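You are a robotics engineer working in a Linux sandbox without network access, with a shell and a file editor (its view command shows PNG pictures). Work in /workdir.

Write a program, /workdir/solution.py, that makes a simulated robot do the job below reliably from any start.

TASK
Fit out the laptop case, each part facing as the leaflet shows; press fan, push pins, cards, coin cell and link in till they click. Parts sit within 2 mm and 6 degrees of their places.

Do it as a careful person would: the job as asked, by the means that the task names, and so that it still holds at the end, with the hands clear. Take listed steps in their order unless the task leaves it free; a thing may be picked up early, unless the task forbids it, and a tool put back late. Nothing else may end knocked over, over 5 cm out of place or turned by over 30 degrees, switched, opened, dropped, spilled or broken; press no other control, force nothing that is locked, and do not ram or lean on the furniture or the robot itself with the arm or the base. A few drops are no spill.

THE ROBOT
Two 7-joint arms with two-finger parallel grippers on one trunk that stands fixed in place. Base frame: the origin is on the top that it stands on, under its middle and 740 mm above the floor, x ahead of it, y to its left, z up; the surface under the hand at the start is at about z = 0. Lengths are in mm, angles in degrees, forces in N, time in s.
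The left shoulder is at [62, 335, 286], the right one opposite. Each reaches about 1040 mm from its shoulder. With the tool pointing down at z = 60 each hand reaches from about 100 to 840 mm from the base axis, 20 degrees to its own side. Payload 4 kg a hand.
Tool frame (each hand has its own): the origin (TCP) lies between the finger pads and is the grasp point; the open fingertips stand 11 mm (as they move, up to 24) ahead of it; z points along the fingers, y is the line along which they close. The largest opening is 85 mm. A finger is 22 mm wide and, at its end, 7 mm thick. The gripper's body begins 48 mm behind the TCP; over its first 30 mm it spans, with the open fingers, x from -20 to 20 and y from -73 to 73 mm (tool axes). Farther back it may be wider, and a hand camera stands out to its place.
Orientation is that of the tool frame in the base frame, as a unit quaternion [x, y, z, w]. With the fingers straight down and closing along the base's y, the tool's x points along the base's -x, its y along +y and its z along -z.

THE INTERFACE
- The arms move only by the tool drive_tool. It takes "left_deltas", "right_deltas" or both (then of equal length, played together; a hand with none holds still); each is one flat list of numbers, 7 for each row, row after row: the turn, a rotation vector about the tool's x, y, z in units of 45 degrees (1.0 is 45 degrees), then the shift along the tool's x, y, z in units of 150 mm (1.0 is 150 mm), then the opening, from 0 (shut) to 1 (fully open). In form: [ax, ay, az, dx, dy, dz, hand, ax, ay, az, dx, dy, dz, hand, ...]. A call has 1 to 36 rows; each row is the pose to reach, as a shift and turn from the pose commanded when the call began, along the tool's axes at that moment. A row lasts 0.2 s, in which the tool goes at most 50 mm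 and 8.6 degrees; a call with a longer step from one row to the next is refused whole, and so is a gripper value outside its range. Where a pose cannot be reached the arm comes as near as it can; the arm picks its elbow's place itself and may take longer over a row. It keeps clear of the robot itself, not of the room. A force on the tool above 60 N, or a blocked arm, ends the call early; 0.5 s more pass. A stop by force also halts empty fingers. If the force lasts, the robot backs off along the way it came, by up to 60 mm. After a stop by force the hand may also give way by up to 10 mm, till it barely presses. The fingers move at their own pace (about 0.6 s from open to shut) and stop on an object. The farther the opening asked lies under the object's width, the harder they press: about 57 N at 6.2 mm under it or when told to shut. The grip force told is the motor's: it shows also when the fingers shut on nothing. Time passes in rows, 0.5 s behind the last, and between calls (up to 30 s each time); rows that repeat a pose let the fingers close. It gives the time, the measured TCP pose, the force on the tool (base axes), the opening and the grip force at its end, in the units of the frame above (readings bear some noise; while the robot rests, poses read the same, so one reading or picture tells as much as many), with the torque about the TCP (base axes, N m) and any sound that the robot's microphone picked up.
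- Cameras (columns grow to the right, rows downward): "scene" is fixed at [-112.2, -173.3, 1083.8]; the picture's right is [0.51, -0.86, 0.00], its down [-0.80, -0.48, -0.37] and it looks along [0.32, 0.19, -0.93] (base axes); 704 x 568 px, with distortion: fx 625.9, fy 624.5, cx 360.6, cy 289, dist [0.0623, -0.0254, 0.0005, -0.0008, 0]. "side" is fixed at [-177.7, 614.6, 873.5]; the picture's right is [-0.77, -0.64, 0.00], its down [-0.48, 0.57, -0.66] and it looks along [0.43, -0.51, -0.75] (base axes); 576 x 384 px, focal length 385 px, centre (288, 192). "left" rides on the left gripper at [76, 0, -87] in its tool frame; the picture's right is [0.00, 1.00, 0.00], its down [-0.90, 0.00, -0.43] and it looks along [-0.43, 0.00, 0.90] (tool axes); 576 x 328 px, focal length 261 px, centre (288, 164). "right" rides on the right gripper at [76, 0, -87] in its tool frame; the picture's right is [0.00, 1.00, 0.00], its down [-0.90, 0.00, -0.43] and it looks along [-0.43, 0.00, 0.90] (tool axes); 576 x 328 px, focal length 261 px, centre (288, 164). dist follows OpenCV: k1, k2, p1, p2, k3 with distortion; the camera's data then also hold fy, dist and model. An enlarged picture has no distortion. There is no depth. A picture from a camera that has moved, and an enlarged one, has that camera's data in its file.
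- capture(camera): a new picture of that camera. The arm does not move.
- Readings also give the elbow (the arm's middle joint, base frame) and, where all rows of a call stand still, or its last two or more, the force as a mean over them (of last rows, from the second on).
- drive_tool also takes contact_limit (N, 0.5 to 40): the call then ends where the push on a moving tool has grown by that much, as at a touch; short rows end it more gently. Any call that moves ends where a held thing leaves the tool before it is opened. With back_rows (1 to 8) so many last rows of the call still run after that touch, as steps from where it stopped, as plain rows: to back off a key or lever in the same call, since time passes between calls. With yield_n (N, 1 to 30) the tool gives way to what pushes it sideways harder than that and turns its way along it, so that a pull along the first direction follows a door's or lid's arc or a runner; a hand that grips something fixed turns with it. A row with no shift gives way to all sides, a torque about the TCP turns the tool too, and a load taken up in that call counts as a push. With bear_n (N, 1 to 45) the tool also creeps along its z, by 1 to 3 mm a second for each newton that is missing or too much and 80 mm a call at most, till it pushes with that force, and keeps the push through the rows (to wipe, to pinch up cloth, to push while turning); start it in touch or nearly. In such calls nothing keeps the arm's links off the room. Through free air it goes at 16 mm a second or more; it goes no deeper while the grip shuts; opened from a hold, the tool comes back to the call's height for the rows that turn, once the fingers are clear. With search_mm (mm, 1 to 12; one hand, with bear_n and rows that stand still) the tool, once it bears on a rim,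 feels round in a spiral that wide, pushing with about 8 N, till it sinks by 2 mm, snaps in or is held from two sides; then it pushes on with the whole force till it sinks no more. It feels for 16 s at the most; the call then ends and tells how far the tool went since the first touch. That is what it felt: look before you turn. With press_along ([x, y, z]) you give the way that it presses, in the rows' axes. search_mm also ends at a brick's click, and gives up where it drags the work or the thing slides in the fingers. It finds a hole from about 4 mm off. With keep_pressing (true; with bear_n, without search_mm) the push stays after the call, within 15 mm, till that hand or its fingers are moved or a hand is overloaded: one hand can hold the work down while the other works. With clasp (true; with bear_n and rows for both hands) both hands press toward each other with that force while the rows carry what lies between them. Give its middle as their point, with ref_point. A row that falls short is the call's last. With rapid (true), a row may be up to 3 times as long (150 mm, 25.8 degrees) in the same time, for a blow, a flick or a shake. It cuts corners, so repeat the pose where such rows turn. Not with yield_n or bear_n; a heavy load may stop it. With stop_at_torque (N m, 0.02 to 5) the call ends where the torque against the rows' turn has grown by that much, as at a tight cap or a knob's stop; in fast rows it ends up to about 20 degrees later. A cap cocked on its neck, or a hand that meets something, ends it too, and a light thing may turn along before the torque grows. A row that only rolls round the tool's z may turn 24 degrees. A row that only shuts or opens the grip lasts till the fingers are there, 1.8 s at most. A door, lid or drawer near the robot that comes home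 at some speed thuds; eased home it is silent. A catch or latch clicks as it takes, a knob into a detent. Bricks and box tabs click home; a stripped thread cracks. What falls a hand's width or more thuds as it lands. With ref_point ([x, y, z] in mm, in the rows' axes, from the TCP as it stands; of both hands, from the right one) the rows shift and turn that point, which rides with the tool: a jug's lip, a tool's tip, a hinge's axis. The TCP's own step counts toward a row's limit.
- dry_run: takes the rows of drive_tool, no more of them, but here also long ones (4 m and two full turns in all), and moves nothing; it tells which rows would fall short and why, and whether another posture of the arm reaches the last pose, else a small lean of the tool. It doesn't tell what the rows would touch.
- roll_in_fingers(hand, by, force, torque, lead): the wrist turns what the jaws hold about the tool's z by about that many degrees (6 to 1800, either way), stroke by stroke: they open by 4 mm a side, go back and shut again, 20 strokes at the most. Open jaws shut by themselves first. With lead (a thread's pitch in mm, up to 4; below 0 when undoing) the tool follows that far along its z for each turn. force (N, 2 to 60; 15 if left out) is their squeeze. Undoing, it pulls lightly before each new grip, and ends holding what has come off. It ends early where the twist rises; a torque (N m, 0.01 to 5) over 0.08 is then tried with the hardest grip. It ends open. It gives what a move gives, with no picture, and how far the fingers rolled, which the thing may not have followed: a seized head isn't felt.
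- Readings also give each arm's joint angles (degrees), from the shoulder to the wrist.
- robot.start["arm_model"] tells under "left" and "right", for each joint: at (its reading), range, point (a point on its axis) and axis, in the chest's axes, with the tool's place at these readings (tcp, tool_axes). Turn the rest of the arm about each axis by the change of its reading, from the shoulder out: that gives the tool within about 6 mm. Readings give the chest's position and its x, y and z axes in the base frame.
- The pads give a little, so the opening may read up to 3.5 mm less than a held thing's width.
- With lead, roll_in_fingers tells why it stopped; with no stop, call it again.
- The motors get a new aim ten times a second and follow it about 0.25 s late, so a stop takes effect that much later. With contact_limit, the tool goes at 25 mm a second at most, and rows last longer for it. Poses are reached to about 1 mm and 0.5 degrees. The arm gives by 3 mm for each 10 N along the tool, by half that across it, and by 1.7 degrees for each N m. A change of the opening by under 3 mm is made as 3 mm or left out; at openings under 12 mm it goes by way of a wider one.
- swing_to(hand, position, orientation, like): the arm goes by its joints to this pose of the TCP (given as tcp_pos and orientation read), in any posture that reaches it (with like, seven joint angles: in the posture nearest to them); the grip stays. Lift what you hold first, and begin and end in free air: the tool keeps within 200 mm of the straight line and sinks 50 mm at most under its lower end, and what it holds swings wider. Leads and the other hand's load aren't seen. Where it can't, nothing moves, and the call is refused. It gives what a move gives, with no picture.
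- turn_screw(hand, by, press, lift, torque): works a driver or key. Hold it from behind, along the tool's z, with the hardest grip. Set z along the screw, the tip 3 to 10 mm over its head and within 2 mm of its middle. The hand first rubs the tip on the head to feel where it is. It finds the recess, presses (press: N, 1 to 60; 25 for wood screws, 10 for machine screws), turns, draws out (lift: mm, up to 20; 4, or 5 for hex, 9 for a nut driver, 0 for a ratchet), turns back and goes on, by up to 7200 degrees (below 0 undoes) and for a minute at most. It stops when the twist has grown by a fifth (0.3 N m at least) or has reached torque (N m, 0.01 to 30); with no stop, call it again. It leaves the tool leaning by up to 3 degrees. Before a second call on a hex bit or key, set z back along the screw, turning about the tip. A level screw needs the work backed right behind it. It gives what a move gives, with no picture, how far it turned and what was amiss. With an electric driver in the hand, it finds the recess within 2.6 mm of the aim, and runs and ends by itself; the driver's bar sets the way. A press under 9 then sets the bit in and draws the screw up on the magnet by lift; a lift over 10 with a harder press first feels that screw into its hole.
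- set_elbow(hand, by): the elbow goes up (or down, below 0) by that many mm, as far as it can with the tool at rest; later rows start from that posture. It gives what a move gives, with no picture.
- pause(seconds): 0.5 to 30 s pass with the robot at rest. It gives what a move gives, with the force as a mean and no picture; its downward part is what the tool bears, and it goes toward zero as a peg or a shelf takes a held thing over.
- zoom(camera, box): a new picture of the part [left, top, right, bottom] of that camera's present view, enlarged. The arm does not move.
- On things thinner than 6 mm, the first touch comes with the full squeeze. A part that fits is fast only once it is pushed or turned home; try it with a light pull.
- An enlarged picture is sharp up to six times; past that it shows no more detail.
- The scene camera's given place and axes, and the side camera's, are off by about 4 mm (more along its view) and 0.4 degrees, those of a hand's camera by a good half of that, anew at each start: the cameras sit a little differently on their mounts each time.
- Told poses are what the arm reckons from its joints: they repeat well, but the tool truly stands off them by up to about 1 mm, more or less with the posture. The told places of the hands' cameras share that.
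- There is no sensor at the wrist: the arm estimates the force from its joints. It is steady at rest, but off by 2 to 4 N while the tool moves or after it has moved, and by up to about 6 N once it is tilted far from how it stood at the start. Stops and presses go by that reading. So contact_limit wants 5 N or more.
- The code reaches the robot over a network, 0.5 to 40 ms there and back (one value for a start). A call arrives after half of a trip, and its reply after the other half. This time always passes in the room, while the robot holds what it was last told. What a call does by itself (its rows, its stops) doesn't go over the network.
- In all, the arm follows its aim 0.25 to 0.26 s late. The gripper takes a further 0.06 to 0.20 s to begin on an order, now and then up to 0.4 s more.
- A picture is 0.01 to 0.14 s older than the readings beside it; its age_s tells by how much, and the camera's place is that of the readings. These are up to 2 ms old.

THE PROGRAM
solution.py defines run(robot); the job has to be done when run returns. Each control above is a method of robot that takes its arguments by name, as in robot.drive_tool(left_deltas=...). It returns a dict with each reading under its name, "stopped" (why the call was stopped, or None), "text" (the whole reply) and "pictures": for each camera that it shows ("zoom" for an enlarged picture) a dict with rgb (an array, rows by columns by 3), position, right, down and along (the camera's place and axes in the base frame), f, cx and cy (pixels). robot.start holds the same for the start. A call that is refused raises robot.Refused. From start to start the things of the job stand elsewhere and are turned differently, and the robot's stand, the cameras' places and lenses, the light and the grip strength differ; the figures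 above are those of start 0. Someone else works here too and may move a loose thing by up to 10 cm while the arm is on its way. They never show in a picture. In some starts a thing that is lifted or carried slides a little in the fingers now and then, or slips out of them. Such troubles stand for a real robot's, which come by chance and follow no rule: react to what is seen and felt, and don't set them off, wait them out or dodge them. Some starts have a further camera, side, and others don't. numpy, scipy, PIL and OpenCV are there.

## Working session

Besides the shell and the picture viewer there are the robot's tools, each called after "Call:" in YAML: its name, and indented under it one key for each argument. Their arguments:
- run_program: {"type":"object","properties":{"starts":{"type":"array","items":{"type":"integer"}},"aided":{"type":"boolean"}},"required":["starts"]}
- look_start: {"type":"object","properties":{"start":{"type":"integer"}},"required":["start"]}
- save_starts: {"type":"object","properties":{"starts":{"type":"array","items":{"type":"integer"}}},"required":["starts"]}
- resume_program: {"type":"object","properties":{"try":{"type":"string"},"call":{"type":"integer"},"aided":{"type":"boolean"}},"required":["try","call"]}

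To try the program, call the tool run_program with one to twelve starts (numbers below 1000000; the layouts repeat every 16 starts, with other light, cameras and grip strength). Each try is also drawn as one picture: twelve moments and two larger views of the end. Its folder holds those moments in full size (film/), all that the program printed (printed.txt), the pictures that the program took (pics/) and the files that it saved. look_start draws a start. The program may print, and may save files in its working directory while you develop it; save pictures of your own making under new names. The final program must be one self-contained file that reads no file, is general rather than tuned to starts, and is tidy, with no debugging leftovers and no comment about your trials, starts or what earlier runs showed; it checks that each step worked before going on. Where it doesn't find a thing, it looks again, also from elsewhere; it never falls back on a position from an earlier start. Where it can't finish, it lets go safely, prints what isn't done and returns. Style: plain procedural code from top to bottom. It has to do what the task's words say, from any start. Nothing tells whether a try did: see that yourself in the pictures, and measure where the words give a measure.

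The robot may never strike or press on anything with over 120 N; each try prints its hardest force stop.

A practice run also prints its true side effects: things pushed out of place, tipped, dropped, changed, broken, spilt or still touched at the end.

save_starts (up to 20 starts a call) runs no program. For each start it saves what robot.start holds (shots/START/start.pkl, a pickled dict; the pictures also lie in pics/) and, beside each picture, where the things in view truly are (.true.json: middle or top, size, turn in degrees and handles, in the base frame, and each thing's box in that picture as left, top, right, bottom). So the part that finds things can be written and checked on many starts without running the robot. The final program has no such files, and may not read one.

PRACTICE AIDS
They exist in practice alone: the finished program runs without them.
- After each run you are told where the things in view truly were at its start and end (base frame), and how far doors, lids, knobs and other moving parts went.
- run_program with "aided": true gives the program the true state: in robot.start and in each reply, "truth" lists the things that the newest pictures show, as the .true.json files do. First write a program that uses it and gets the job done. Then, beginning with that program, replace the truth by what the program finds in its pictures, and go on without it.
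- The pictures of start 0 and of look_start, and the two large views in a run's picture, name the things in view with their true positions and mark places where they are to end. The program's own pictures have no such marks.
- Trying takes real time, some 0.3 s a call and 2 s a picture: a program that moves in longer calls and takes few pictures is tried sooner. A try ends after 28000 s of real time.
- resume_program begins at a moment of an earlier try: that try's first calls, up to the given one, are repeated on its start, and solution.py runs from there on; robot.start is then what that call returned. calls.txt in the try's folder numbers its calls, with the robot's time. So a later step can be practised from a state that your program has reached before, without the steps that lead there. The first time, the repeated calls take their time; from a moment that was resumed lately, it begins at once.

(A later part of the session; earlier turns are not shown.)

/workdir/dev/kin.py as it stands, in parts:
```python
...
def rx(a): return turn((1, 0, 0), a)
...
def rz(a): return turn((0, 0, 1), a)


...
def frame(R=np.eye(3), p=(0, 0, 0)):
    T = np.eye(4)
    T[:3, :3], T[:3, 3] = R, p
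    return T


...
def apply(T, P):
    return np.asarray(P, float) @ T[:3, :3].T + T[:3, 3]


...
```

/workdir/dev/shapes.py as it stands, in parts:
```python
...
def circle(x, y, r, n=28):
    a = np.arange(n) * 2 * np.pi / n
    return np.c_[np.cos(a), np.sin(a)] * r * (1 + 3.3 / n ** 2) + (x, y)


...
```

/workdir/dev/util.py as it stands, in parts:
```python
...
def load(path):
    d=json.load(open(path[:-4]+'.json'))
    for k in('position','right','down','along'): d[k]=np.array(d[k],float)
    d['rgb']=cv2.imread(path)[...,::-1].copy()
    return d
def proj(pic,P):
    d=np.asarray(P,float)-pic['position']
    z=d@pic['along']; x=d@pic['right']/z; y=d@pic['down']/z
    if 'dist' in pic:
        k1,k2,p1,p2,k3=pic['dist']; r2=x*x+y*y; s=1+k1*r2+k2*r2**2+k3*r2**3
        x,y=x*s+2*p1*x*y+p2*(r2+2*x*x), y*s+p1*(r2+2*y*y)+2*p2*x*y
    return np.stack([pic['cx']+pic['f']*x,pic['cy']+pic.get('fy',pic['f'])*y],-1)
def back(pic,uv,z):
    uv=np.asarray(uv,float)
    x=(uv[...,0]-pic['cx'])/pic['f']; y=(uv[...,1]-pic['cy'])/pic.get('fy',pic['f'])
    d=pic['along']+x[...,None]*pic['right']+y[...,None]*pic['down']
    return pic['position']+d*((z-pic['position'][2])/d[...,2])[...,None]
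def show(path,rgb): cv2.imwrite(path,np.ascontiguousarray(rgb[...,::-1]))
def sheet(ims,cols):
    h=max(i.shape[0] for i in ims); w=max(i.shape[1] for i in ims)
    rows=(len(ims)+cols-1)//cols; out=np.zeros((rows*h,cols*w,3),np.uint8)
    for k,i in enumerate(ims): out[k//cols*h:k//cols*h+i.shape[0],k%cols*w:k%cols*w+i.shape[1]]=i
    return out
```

View /workdir/pics/o.png

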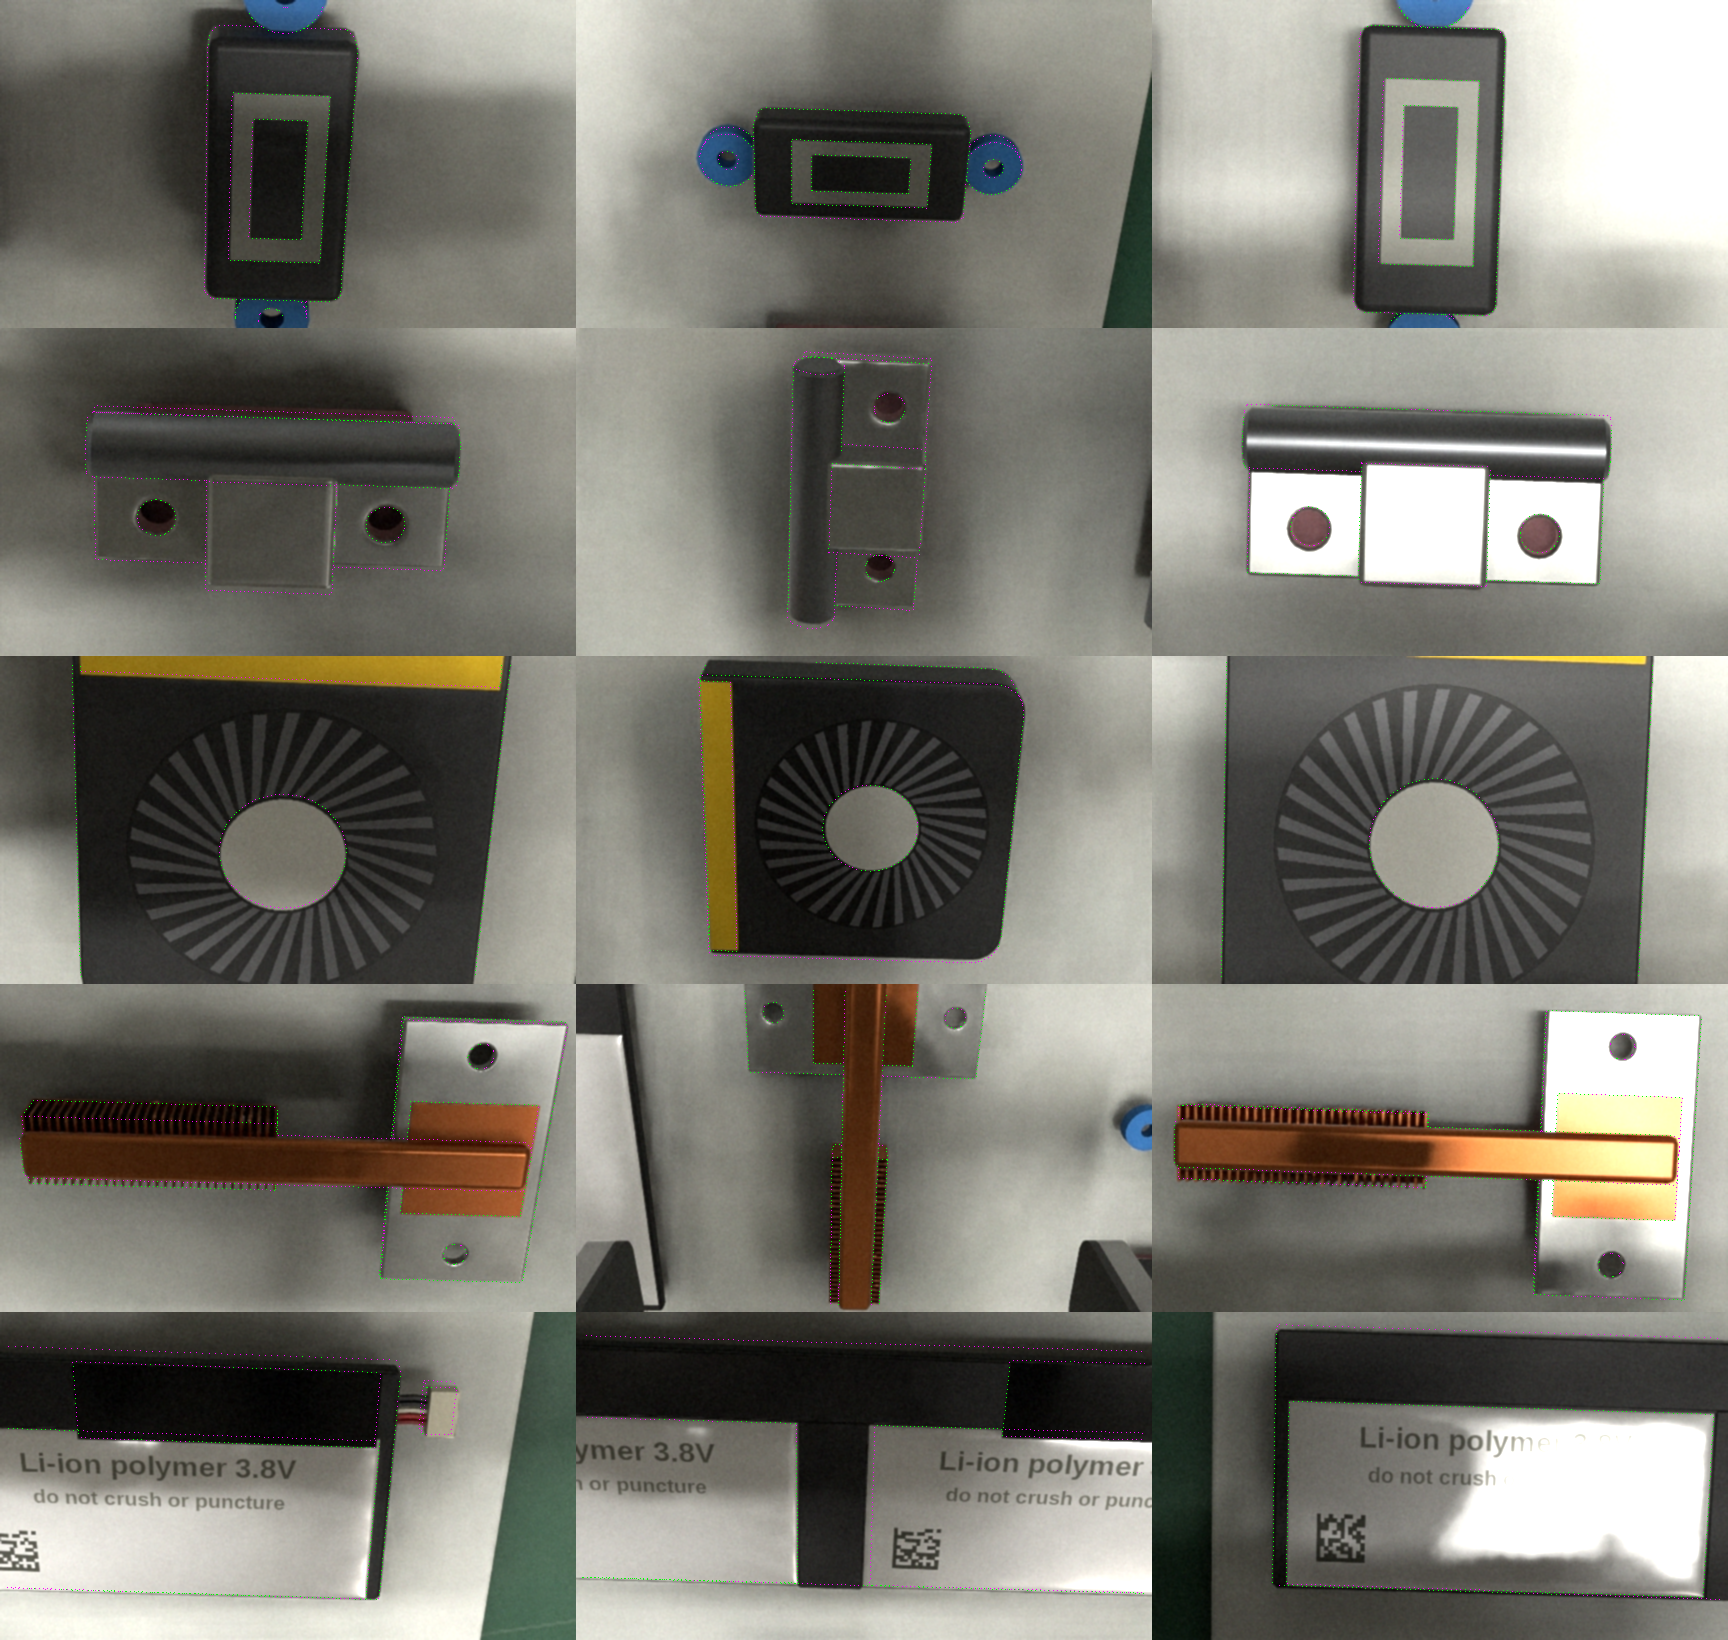

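```bash
cd /workdir; python3 dev/rp.py port touchpad memory storage radio coin link pin; python3 -c "
import cv2; a=cv2.imread('pics/o.png'); h=a.shape[0]//8; import numpy as np
cv2.imwrite('pics/o.png',np.vstack([a[:h],a[5*h:]]))"
```

```text
== port [ 406.95 -186.62   11.42] [0.89 0.81 0.73 0.88]
 0 green  c    0.09    0.26  size  44.35  84.69  z  0.92  0.97   was 0.0 0.0 | 44.0 84.0 | 0.0 1.6
 1 dark   c   -6.98   11.29  size  19.92  27.98  z  1.52  3.42   was -7.0 11.5 | 20.0 28.0 | 1.6 3.4
 2 white  c   -6.97   28.64  size   9.92   3.58  z  1.94  3.77   was -7.0 28.8 | 10.0 3.5 | 1.6 3.9
 3 white  c  -14.53  -19.93  size  12.02  11.94  z  1.83?  3.46   was -14.5 -20.0 | 12.0 12.0 | 1.6 3.8
 4 white  c   -5.67  -19.91  size   1.97   8.20  z  1.68?  6.30   was -5.7 -20.0 | 2.0 8.0 | 1.6 6.6
 5 white  c  -12.53  -28.27  size   6.14   1.96  z  1.79?  6.21   was -12.5 -28.3 | 6.0 2.0 | 1.6 6.6
 6 white  c  -12.50  -11.54  size   6.21   2.00  z  1.54?  6.31   was -12.5 -11.7 | 6.0 2.0 | 1.6 6.6
 7 white  c  -19.35   -0.76  size   1.87   5.19  z  1.77?  6.23   was -19.2 -0.5 | 2.0 5.0 | 1.6 6.2
 8 white  c  -15.04   -5.00  size   5.14   2.01  z  1.46?  6.26   was -15.0 -4.8 | 5.0 2.0 | 1.6 6.2
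 9 white  c  -19.34   23.38  size   1.95   5.18  z  1.66?  6.20   was -19.2 23.5 | 2.0 5.0 | 1.6 6.2
10 white  c  -15.04   27.67  size   5.17   1.99  z  2.24?  6.24   was -15.0 27.8 | 5.0 2.0 | 1.6 6.2
11 white  c    5.38   -0.80  size   1.93   5.23  z  1.77?  6.35   was 5.2 -0.5 | 2.0 5.0 | 1.6 6.2
12 white  c    1.09   -5.01  size   5.15   2.07  z  1.49?  6.39   was 1.0 -4.8 | 5.0 2.0 | 1.6 6.2
13 white  c    5.38   23.35  size   1.98   5.22  z  1.75?  6.28   was 5.2 23.5 | 2.0 5.0 | 1.6 6.2
14 white  c    1.10   27.66  size   5.17   1.98  z  1.81  6.32   was 1.0 27.8 | 5.0 2.0 | 1.6 6.2
15 metal  c   16.30  -26.08  size  11.97  13.54  z  1.70  7.11   was 16.5 -27.0 | 12.0 14.0 | 1.6 7.1
16 metal  c   16.18    0.17  size  11.69  13.94  z  1.95  7.38   was 16.5 0.0 | 12.0 14.0 | 1.6 7.1
17 metal  c   16.30   26.82  size  12.11  13.46  z  0.70  6.95   was 16.5 27.0 | 12.0 14.0 | 1.6 7.1
18 any    c  -14.94  -35.79  size   4.63   3.96  z  1.40?  1.55?   was -15.0 -36.0 | 4.2 4.2 | 1.4 1.6
19 any    c  -15.04   36.40  size   4.17   4.07  z  1.35?  0.64?   was -15.0 36.0 | 4.2 4.2 | 1.4 1.6
== touchpad [431.09 -52.8   11.54] [0.97 0.91 0.93 0.79]
 0 blue   c   -0.02   -0.08  size  84.12  39.98  z  1.00  0.98   was 0.0 0.0 | 84.0 40.0 | 0.0 1.6
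 1 white  c    0.01    0.09  size   6.02  24.01  z  2.77  2.83   was 0.0 0.0 | 6.0 24.0 | 1.6 3.2
 2 dark   c  -18.03    0.04  size  14.17  14.18  z  1.90  2.36   was -18.0 0.0 | 14.0 14.0 | 1.6 3.2
 3 dark   c   18.03    0.07  size  14.23  14.29  z  1.92  2.30   was 18.0 0.0 | 14.0 14.0 | 1.6 3.2
== memory [362.33 -44.15  11.8 ] [0.95 0.97 0.98 0.99 1.  ]
 0 green  c    0.03   -0.12  size  68.10  30.15  z  1.01  1.07   was 0.0 0.0 | 68.0 30.0 | 0.0 1.6
 1 yellow c   -0.21   13.33  size  65.26   3.28  z  1.38?  1.12   was 0.0 13.3 | 66.0 3.2 | 1.4 1.6
 2 dark   c  -23.98   -1.96  size  11.98  16.01  z  1.52  3.54   was -24.0 -2.0 | 12.0 16.0 | 1.6 3.6
 3 dark   c   -7.97   -1.98  size  12.08  16.04  z  1.64  3.59   was -8.0 -2.0 | 12.0 16.0 | 1.6 3.6
 4 dark   c    8.00   -1.97  size  12.07  16.08  z  1.64  3.63   was 8.0 -2.0 | 12.0 16.0 | 1.6 3.6
 5 dark   c   24.01   -1.96  size  11.96  16.06  z  1.61  3.68   was 24.0 -2.0 | 12.0 16.0 | 1.6 3.6
== storage [236.32 -48.9   11.87] [0.84 0.86 0.8  0.82 0.99]
 0 red    c    0.00   -0.12  size  80.23  21.99  z  0.94  1.13   was 0.0 0.0 | 80.0 22.0 | 0.0 1.6
 1 yellow c   38.23    0.21  size   3.60  19.24  z  1.39?  1.40   was 38.2 0.0 | 3.4 19.0 | 1.4 1.6
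 2 dark   c   19.96    0.01  size  14.08  14.07  z  1.74  3.53   was 20.0 0.0 | 14.0 14.0 | 1.6 3.4
 3 dark   c  -13.55    0.02  size  38.13  15.11  z  0.63  3.81   was -13.5 0.0 | 39.0 16.0 | 1.6 3.6
 4 white  c  -13.55    0.02  size  38.13  15.13  z  3.41?  3.83   was -13.5 0.0 | 38.0 15.0 | 3.4 3.6
== radio [ 311.81 -137.76   12.02] [0.89 0.96 0.96 0.93 0.93]
 0 blue   c    0.01   -0.08  size  22.18  30.01  z  0.69  0.93   was 0.0 0.0 | 22.0 30.0 | 0.0 1.6
 1 yellow c   -0.22   13.35  size  19.32   3.27  z  1.38?  1.23   was 0.0 13.3 | 19.0 3.2 | 1.4 1.6
 2 metal  c    0.07   -2.85  size  19.09  20.95  z  1.87  3.71   was 0.0 -3.0 | 19.0 21.0 | 1.6 3.6
== coin [ 311.17 -199.92   11.95] [0.95 0.93 0.93 0.95 0.85]
 0 metal  c   -0.01   -0.04  size  19.76  19.56  z -0.51  3.45   was 0.0 0.0 | 20.1 20.1 | 0.0 3.2
 1 black  c   -0.02   -0.04  size   7.95   1.70  z  3.00?  3.31   was 0.0 0.0 | 8.0 1.7 | 3.0 3.2
 2 black  c   -0.02   -0.05  size   1.70   7.97  z  3.01?  3.33   was 0.0 0.0 | 1.7 8.0 | 3.0 3.2
== link [ 251.44 -167.38   11.23] [0.99 0.99 0.78 0.93 1.  ]
 0 orange c   -0.06   -0.02  size  44.02  13.81  z  0.19  3.37   was 0.0 0.0 | 44.0 14.0 | 0.0 3.0
 1 black  c  -14.60    0.02  size  11.99  11.89  z  3.23  5.67   was -14.5 0.0 | 12.0 12.0 | 3.0 6.0
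 2 black  c   14.52    0.01  size  11.96  11.91  z  3.01  5.54   was 14.5 0.0 | 12.0 12.0 | 3.0 6.0
== pin [ 437.   -257.85    4.42] [0.85 0.81 0.87 0.77]
 0 white  c    0.04    0.03  size  10.46  11.17  z -0.11  7.84   was 0.0 0.0 | 11.0 11.0 | 0.0 8.0
 1 white  c   -0.09    0.04  size   4.13   4.13  z -5.66 -0.04   was 0.0 0.0 | 4.3 4.3 | -6.0 0.0
```

View /workdir/pics/o.png

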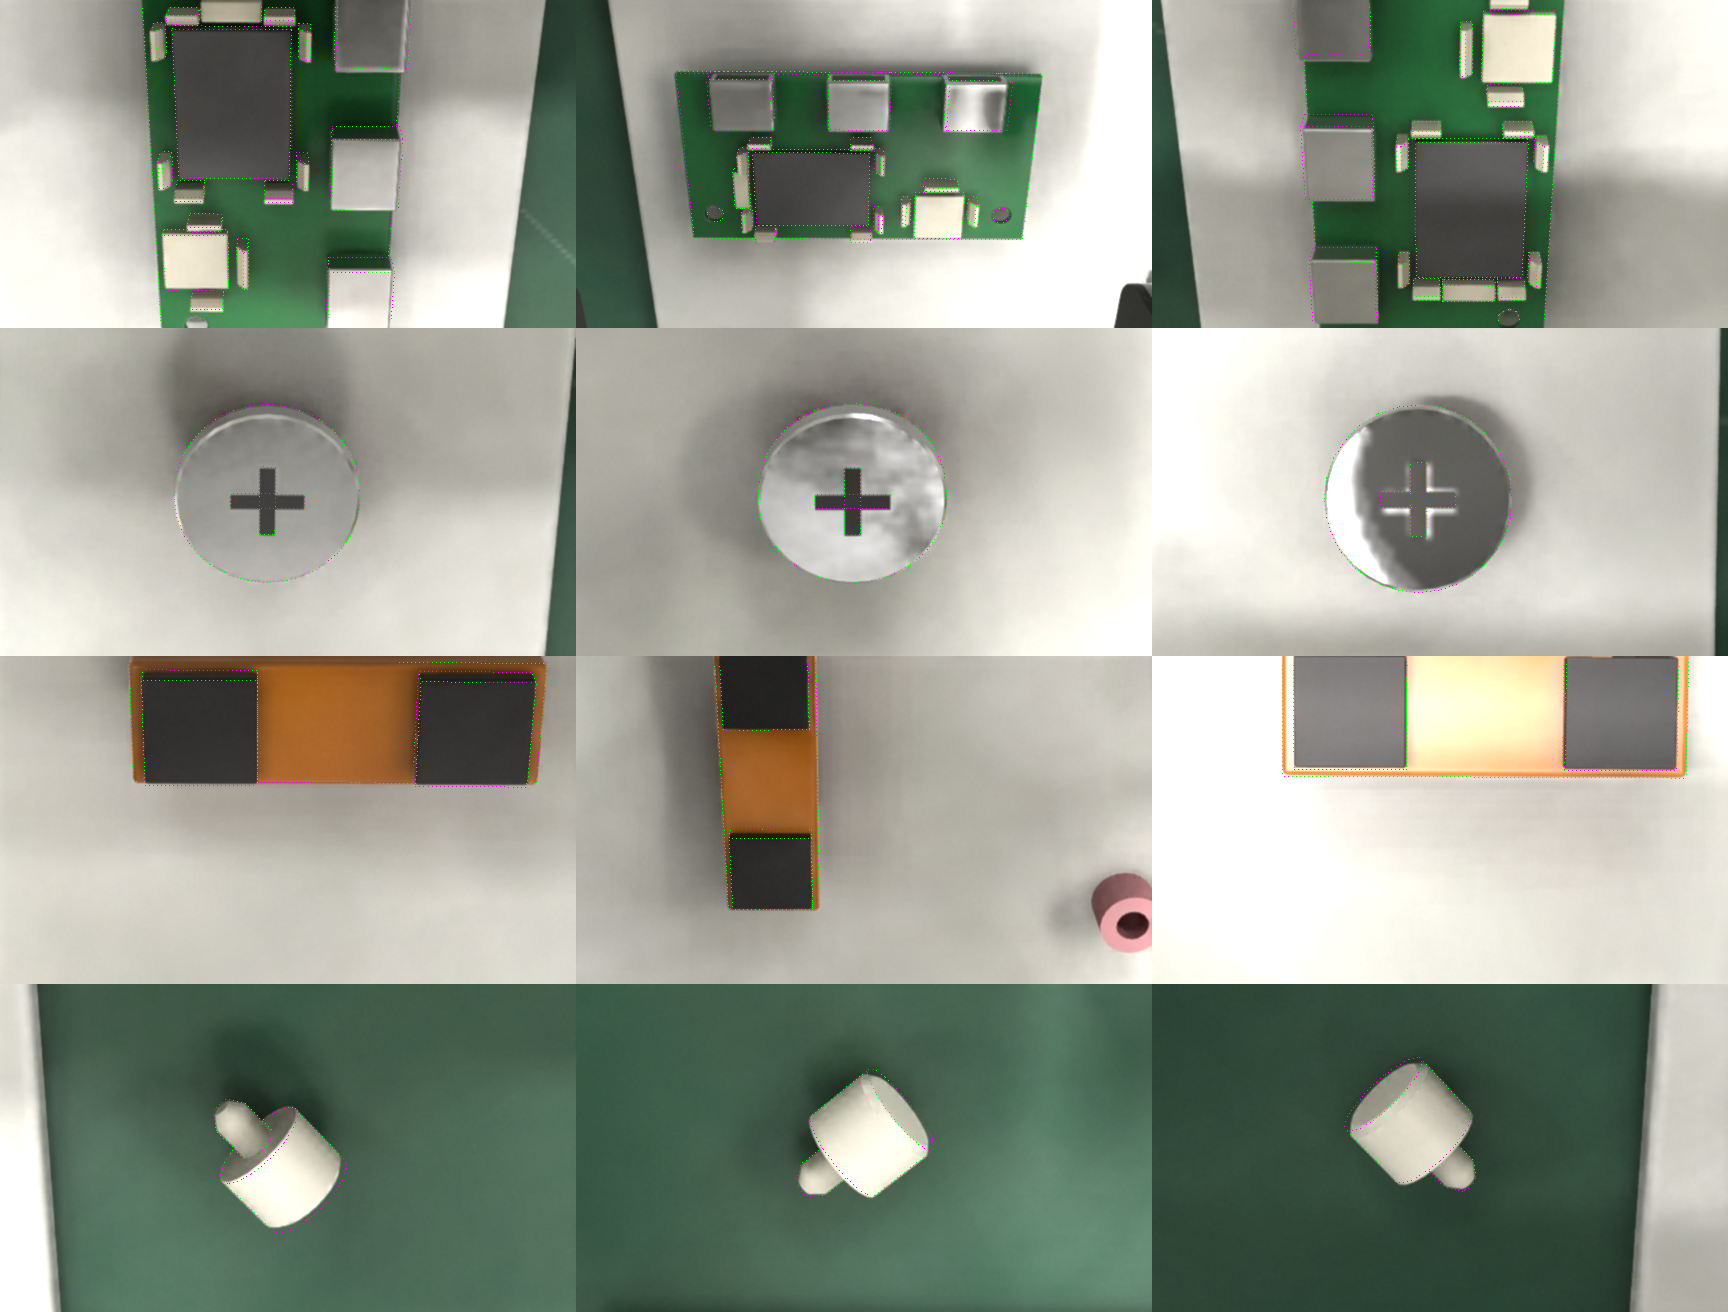

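```bash
cd /workdir; python3 - <<'E'
import sys; sys.path.insert(0,'/workdir/dev')
from mk import *
L=pickle.load(open('runs/006_start5/log.pkl','rb'))
for l in L[::4][:12]: print(l['q'], l['tool'][:3,3])
L=pickle.load(open('runs/007_start0/log.pkl','rb'))
for l in L[::6][:8]: print(l['q'], l['tool'][:3,3])
p=L[0]['pic']; print({k:v for k,v in p.items() if k!='rgb'})
s=pickle.load(open('shots/0/start.pkl','rb')); print(s['arm_model']['left']); print(s.keys())
E
head -c 1500 runs/007_start0/calls.txt
```

```text
[ 54.4  39.4  -1.3  93.9   1.4  47.  -56.3] [341.7  75.8  86.2]
[ 74.9  33.4  -0.2 106.1   0.3  40.3 -75.4] [171.9  92.1  88.7]
[ 64.3  34.2  -0.3 104.1   0.3  41.5 -64.6] [251.3  73.4  89.7]
[  92.    49.1   21.    74.4  -18.3   59.5 -158.2] [149.2 244.3  89.8]
[  80.9   47.1   21.4   79.9  -18.7   56.7 -145.5] [256.7 192.3  85.5]
[ 55.4  54.  -15.8  64.2  14.4  63.6  18.7] [342.4 214.9  86.9]
[ 59.9  47.5 -16.9  78.9  14.6  56.   10.3] [257.  191.4  86.3]
[ 47.2  57.9 -35.6  63.5  32.   67.7  98.6] [342.9 215.4  86.8]
[ 50.5  51.9 -36.4  78.1  32.4  60.6  87.7] [256.7 193.   86.7]
[ 79.8  49.    9.6  78.4  16.2  48.8 -84.3] [316.5 216.2  82.1]
[ 90.   44.5  12.   88.4  16.1  45.8 -92.9] [230.8 192.8  84. ]
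[ 73.   37.5   1.9 103.5  -1.7  39.2 -70.4] [201.3 100.8  65.8]
[ 71.5  48.6 -12.   88.6  52.4  51.4  63.7] [316.8 184.7  72.2]
[ 77.6  41.   -9.  107.5  57.   44.4  49. ] [263.1 107.7  72.1]
[ 84.3  33.4  -6.4 128.   64.6  37.5  31.6] [218.    1.6  72.3]
[ 86.8  40.  -11.  110.3  53.5  48.4  41.5] [181.   91.3  72.2]
[ 54.9  40.4   2.8 107.2 -69.   20.8 -79.9] [322.7 177.6  71.9]
[  50.6   34.3   -2.4  125.1 -103.1   17.1  -42.5] [270.7 101.7  72.3]
[  69.    31.2    7.7  135.8 -129.2   22.4  -26.1] [189.4  85.1  72.7]
[ -50.9   56.1 -105.3  134.  -124.5  -76.6   96.3] [ 299.3 -300.6  148.9]
{'position': array([208.2, 186. , 110.2]), 'right': array([ 0.01,  1.  , -0.  ]), 'down': array([ 0.57, -0.  ,  0.82]), 'along': array([ 0.82, -0.01, -0.57]), 'f': 1567.4, 'cx': 282.6, 'cy': 304.6, 'age_s': 0.049}
{'at': [19.24, 27.07, -21.87, 84.6, 10.4, 70.33, 137.56], 'range': [[-175.0, 175.0], [-126.0, 126.0], [-175.0, 175.0], [2.0, 145.0], [-175.0, 175.0], [-117.0, 117.0], [-175.0, 175.0]], 'point': [[60.0, 330.0, -128.3], [61.8, 335.1, 0.0], [154.3, 309.5, 187.4], [240.7, 273.1, 375.8], [381.6, 135.8, 306.7], [455.1, 68.3, 271.0], [455.0, 68.3, 103.6]], 'axis': [[0.0, 0.0, -1.0], [0.3296, 0.9441, 0.0], [0.4296, -0.15, 0.8905], [0.619, 0.7669, -0.1695], [0.695, -0.6354, -0.3366], [0.6749, 0.7379, 0.0005], [0.0003, 0.0003, -1.0]], 'slides': [False, False, False, False, False, False, False], 'tcp': [455.1, 68.3, -38.5], 'tool_axes': [[-1.0, 0.0, -0.0003], [0.0, 1.0, 0.0003], [0.0003, 0.0003, -1.0]]}
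dict_keys(['stopped', 'text', 'clock', 'left_tcp_pos', 'left_orientation', 'left_contact_force', 'left_wrist_torque', 'left_opening', 'left_gripper_force', 'left_joint angles', 'left_elbow', 'right_tcp_pos', 'right_orientation', 'right_contact_force', 'right_wrist_torque', 'right_opening', 'right_gripper_force', 'right_joint angles', 'right_elbow', 'chest position', 'chest axes', 'pictures', 'arm_model'])
1 6.1 s swing_to
2 16.6 s swing_to
3 21.9 s drive_tool
4 23.6 s drive_tool
5 23.6 s zoom
6 23.6 s zoom
7 25.0 s drive_tool
8 25.0 s zoom
9 25.0 s zoom
10 26.2 s drive_tool
11 26.2 s zoom
12 26.2 s zoom
13 27.4 s drive_tool
14 27.4 s zoom
15 27.4 s zoom
16 28.6 s drive_tool
17 28.6 s zoom
18 28.6 s zoom
19 29.8 s drive_tool
20 29.8 s zoom
21 29.9 s zoom
22 31.1 s drive_tool
23 31.1 s zoom
24 31.2 s zoom
25 31.9 s drive_tool
26 31.9 s zoom
27 32.0 s zoom
28 32.7 s drive_tool
29 32.7 s zoom
30 32.7 s zoom
31 34.2 s drive_tool
32 34.2 s zoom
33 34.3 s zoom
34 35.2 s drive_tool
35 35.2 s zoom
36 35.2 s zoom
37 36.2 s drive_tool
38 36.2 s zoom
39 36.2 s zoom
40 44.0 s drive_tool
41 44.7 s drive_tool
42 46.5 s drive_tool
43 46.5 s zoom
44 46.6 s zoom
45 48.1 s drive_tool
46 48.1 s zoom
47 48.2 s zoom
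48 49.5 s drive_tool
49 49.5 s zoom
50 49.5 s zoom
51 50.9 s drive_tool
52 50.9 s zoom
53 50.9 s zoom
54 51.8 s drive_tool
55 51.9 s zoom
56 51.9 s zoom
57 52.8 s drive_tool
58 52.8 s zoom
59 52.9 s zoom
60 53.9 s drive_tool
61 53.9 s zoom
62 53.9 s zoom
63 54.9 s drive_tool
64 54.9 s zoom
65 54.9 s zoom
66 55.8 s drive_tool
67 55.9 s zoom
68 55.9 s zoom
69 59.8 s drive_tool
70 59.8 s capture
71 59.8 s zoom
72 59.8 s zoom
```

```bash
cd /workdir; python3 - <<'E'
import sys; sys.path.insert(0,'/workdir/dev')
from mk import *
ims=[]
for k in range(16):
    s=pickle.load(open(f'shots/{k}/start.pkl','rb')); im=s['pictures']['scene']['rgb']
    im=cv2.resize(im,(440,355),interpolation=cv2.INTER_AREA); cv2.putText(im,str(k),(5,25),0,.9,(255,255,0),2); ims.append(im)
show('pics/o.png',sheet(ims,4))
E
```

```text
(no output)
```

View /workdir/pics/o.png

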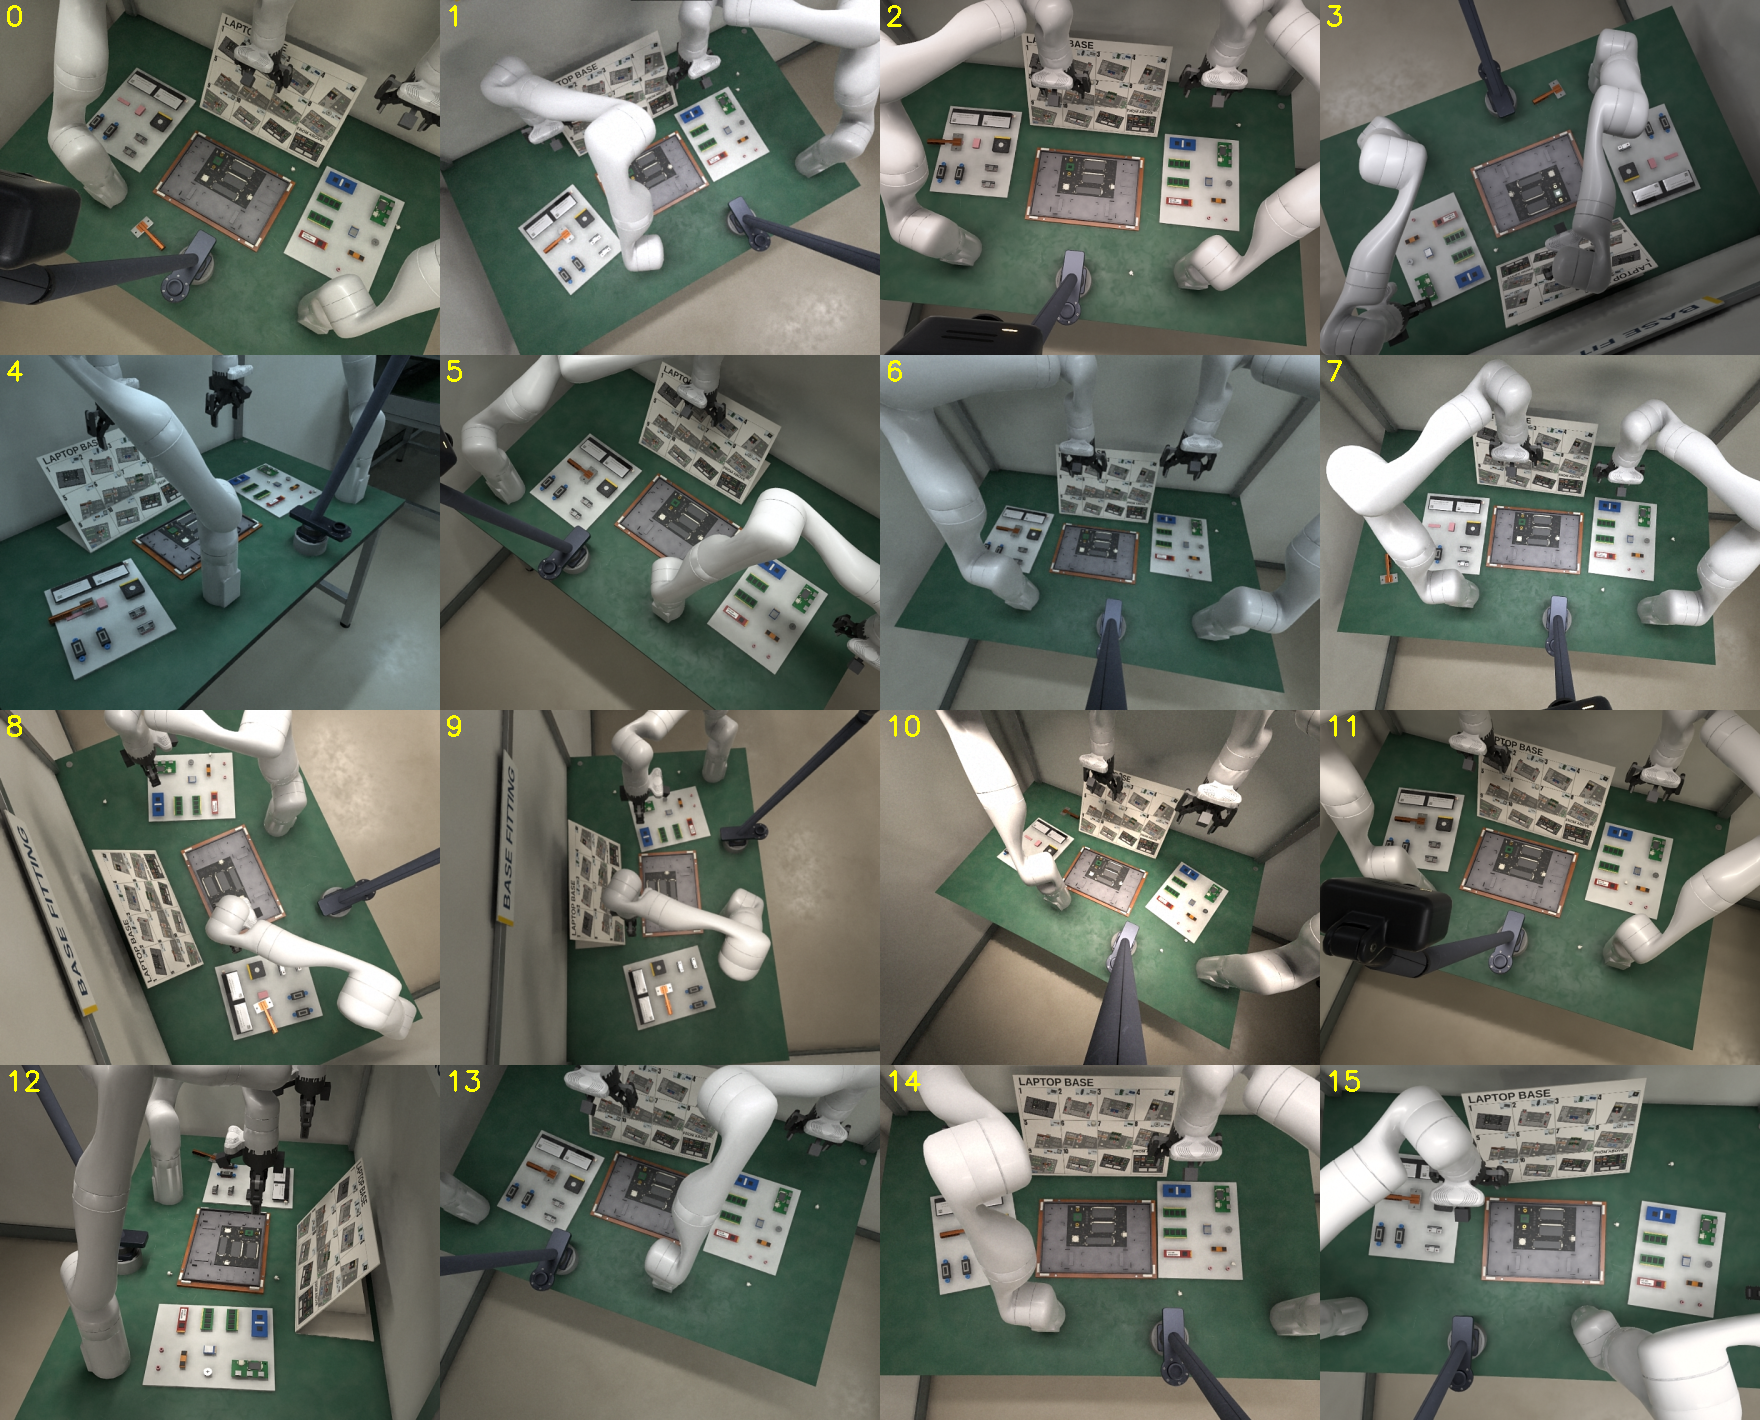

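```bash
cd /workdir; python3 - <<'E'
import sys; sys.path.insert(0,'/workdir/dev')
from mk import *
from util import proj
ims=[]
for k,cam in ((4,'scene'),(12,'scene'),(0,'side'),(9,'scene')):
    s=pickle.load(open(f'shots/{k}/start.pkl','rb')); p=s['pictures'][cam]
    p={a:(np.array(b) if isinstance(b,list) else b) for a,b in p.items()}
    im=cv2.resize(np.clip(p['rgb']*1.5,0,255).astype(np.uint8),None,fx=1.25,fy=1.25,interpolation=cv2.INTER_CUBIC)
    for z in range(0,1000,50):
        u,v=proj(p,(0,0,z))*1.25; cv2.circle(im,(int(u),int(v)),2,(255,255,0),-1)
    for z in (0,50):
      for x in (-50,50,100):
        u,v=proj(p,(x,0,z))*1.25; cv2.circle(im,(int(u),int(v)),2,(255,0,0) if z else (0,255,255),-1)
    ims.append(im)
show('pics/o.png',sheet(ims,2))
E
```

```text
(no output)
```

View /workdir/pics/o.png

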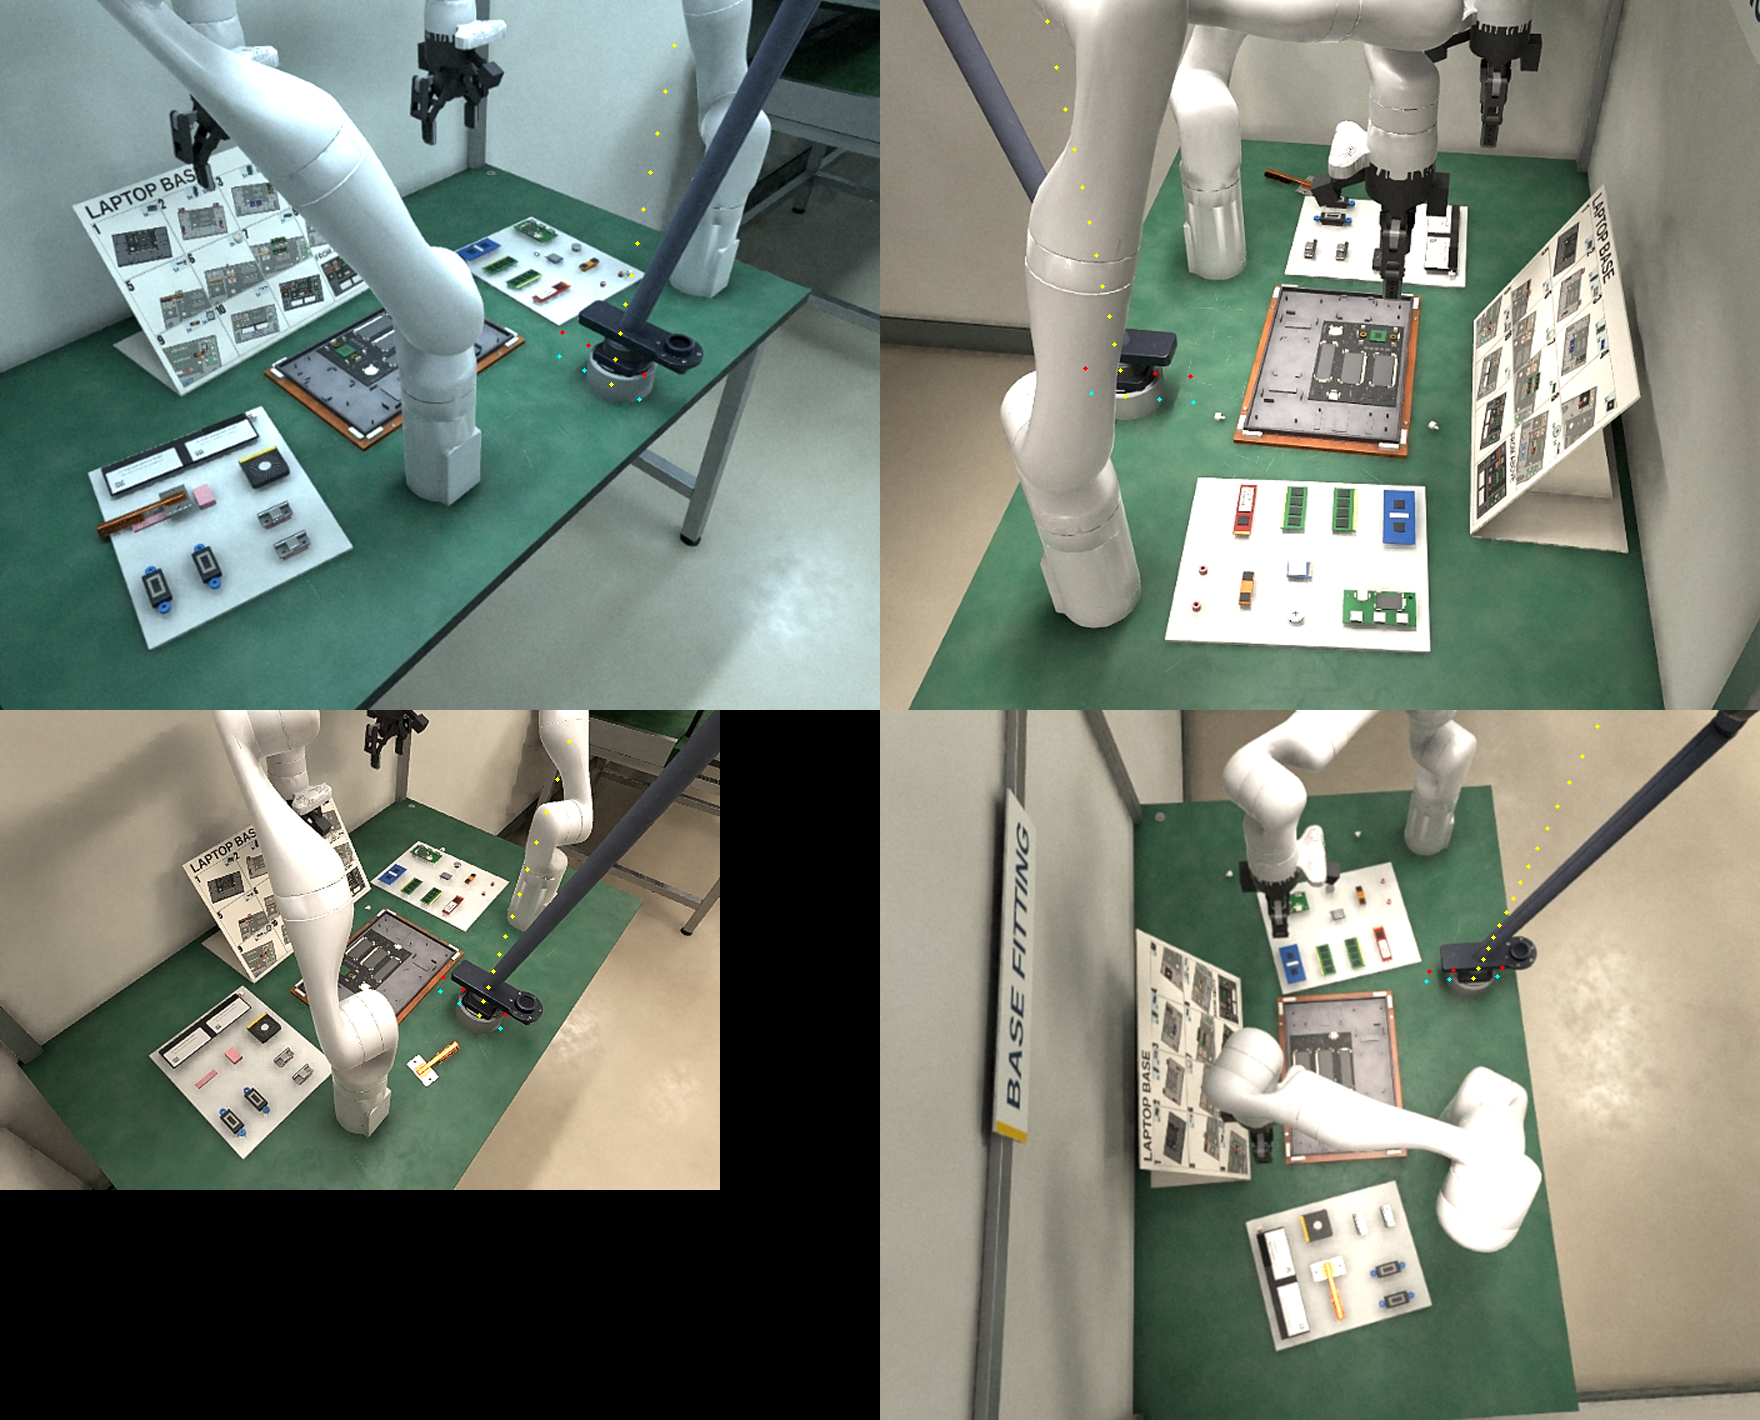

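```bash
cd /workdir; python3 - <<'E'
import sys; sys.path.insert(0,'/workdir/dev')
from mk import *
from util import proj
from scipy.optimize import least_squares
def P(k,cam):
    s=pickle.load(open(f'shots/{k}/start.pkl','rb')); return {a:(np.array(b) if isinstance(b,list) else b) for a,b in s['pictures'][cam].items()}
def cor(x,w,L,t): return apply(frame(rz(x[2])@rz(-90)@rx(t),(x[0],x[1],2)),[(-w/2,0,0),(w/2,0,0),(-w/2,L,0),(w/2,L,0)])
p=P(12,'scene'); uv=np.array([(593,318),(591,531),(722,184),(760,399)])/1.25
r=least_squares(lambda x:(proj(p,cor(x,*x[3:]))-uv).ravel(),[420,0,0,420,300,55]); print(r.x,r.fun)
p=P(9,'scene'); uv=np.array([(370,470),(361,268),(260,458),(256,219)])/1.25
r=least_squares(lambda x:(proj(p,cor(x,*x[3:]))-uv).ravel(),[420,0,0,420,300,55]); print(r.x,r.fun)
from util import back
print(back(p,np.array([(260,95),(612,76),(698,700)])/1.25,0))
p=P(12,'scene'); print(back(p,np.array([(589,531),(749,552),(318,478),(549,484),(550,650),(286,640)])/1.25,2))
p=P(4,'scene'); print(back(p,np.array([(88,467),(264,405),(352,546),(149,647)])/1.25,6))
E
```

```text
[496.87  25.54   0.27 424.12 294.57  58.93] [-0.22 -0.65  0.15  0.63  0.26  0.63 -0.18 -0.58]
[485.58 181.9    0.84 423.27 299.59  59.47] [ 0.34 -0.37 -0.39  0.14 -0.35  0.3   0.4  -0.11]
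[[ 701.7  -462.42    0.  ]
 [ -93.87 -462.35    0.  ]
 [ -96.97  849.05    0.  ]]
[[ 495.69 -186.43    2.  ]
 [ 691.66 -195.24    2.  ]
 [ 138.37 -141.53    2.  ]
 [ 442.44 -115.35    2.  ]
 [ 454.21 -359.39    2.  ]
 [ 155.83 -382.54    2.  ]]
[[407.07 647.37   6.  ]
 [340.8  407.49   6.  ]
 [ 48.41 480.73   6.  ]
 [102.95 719.73   6.  ]]
```

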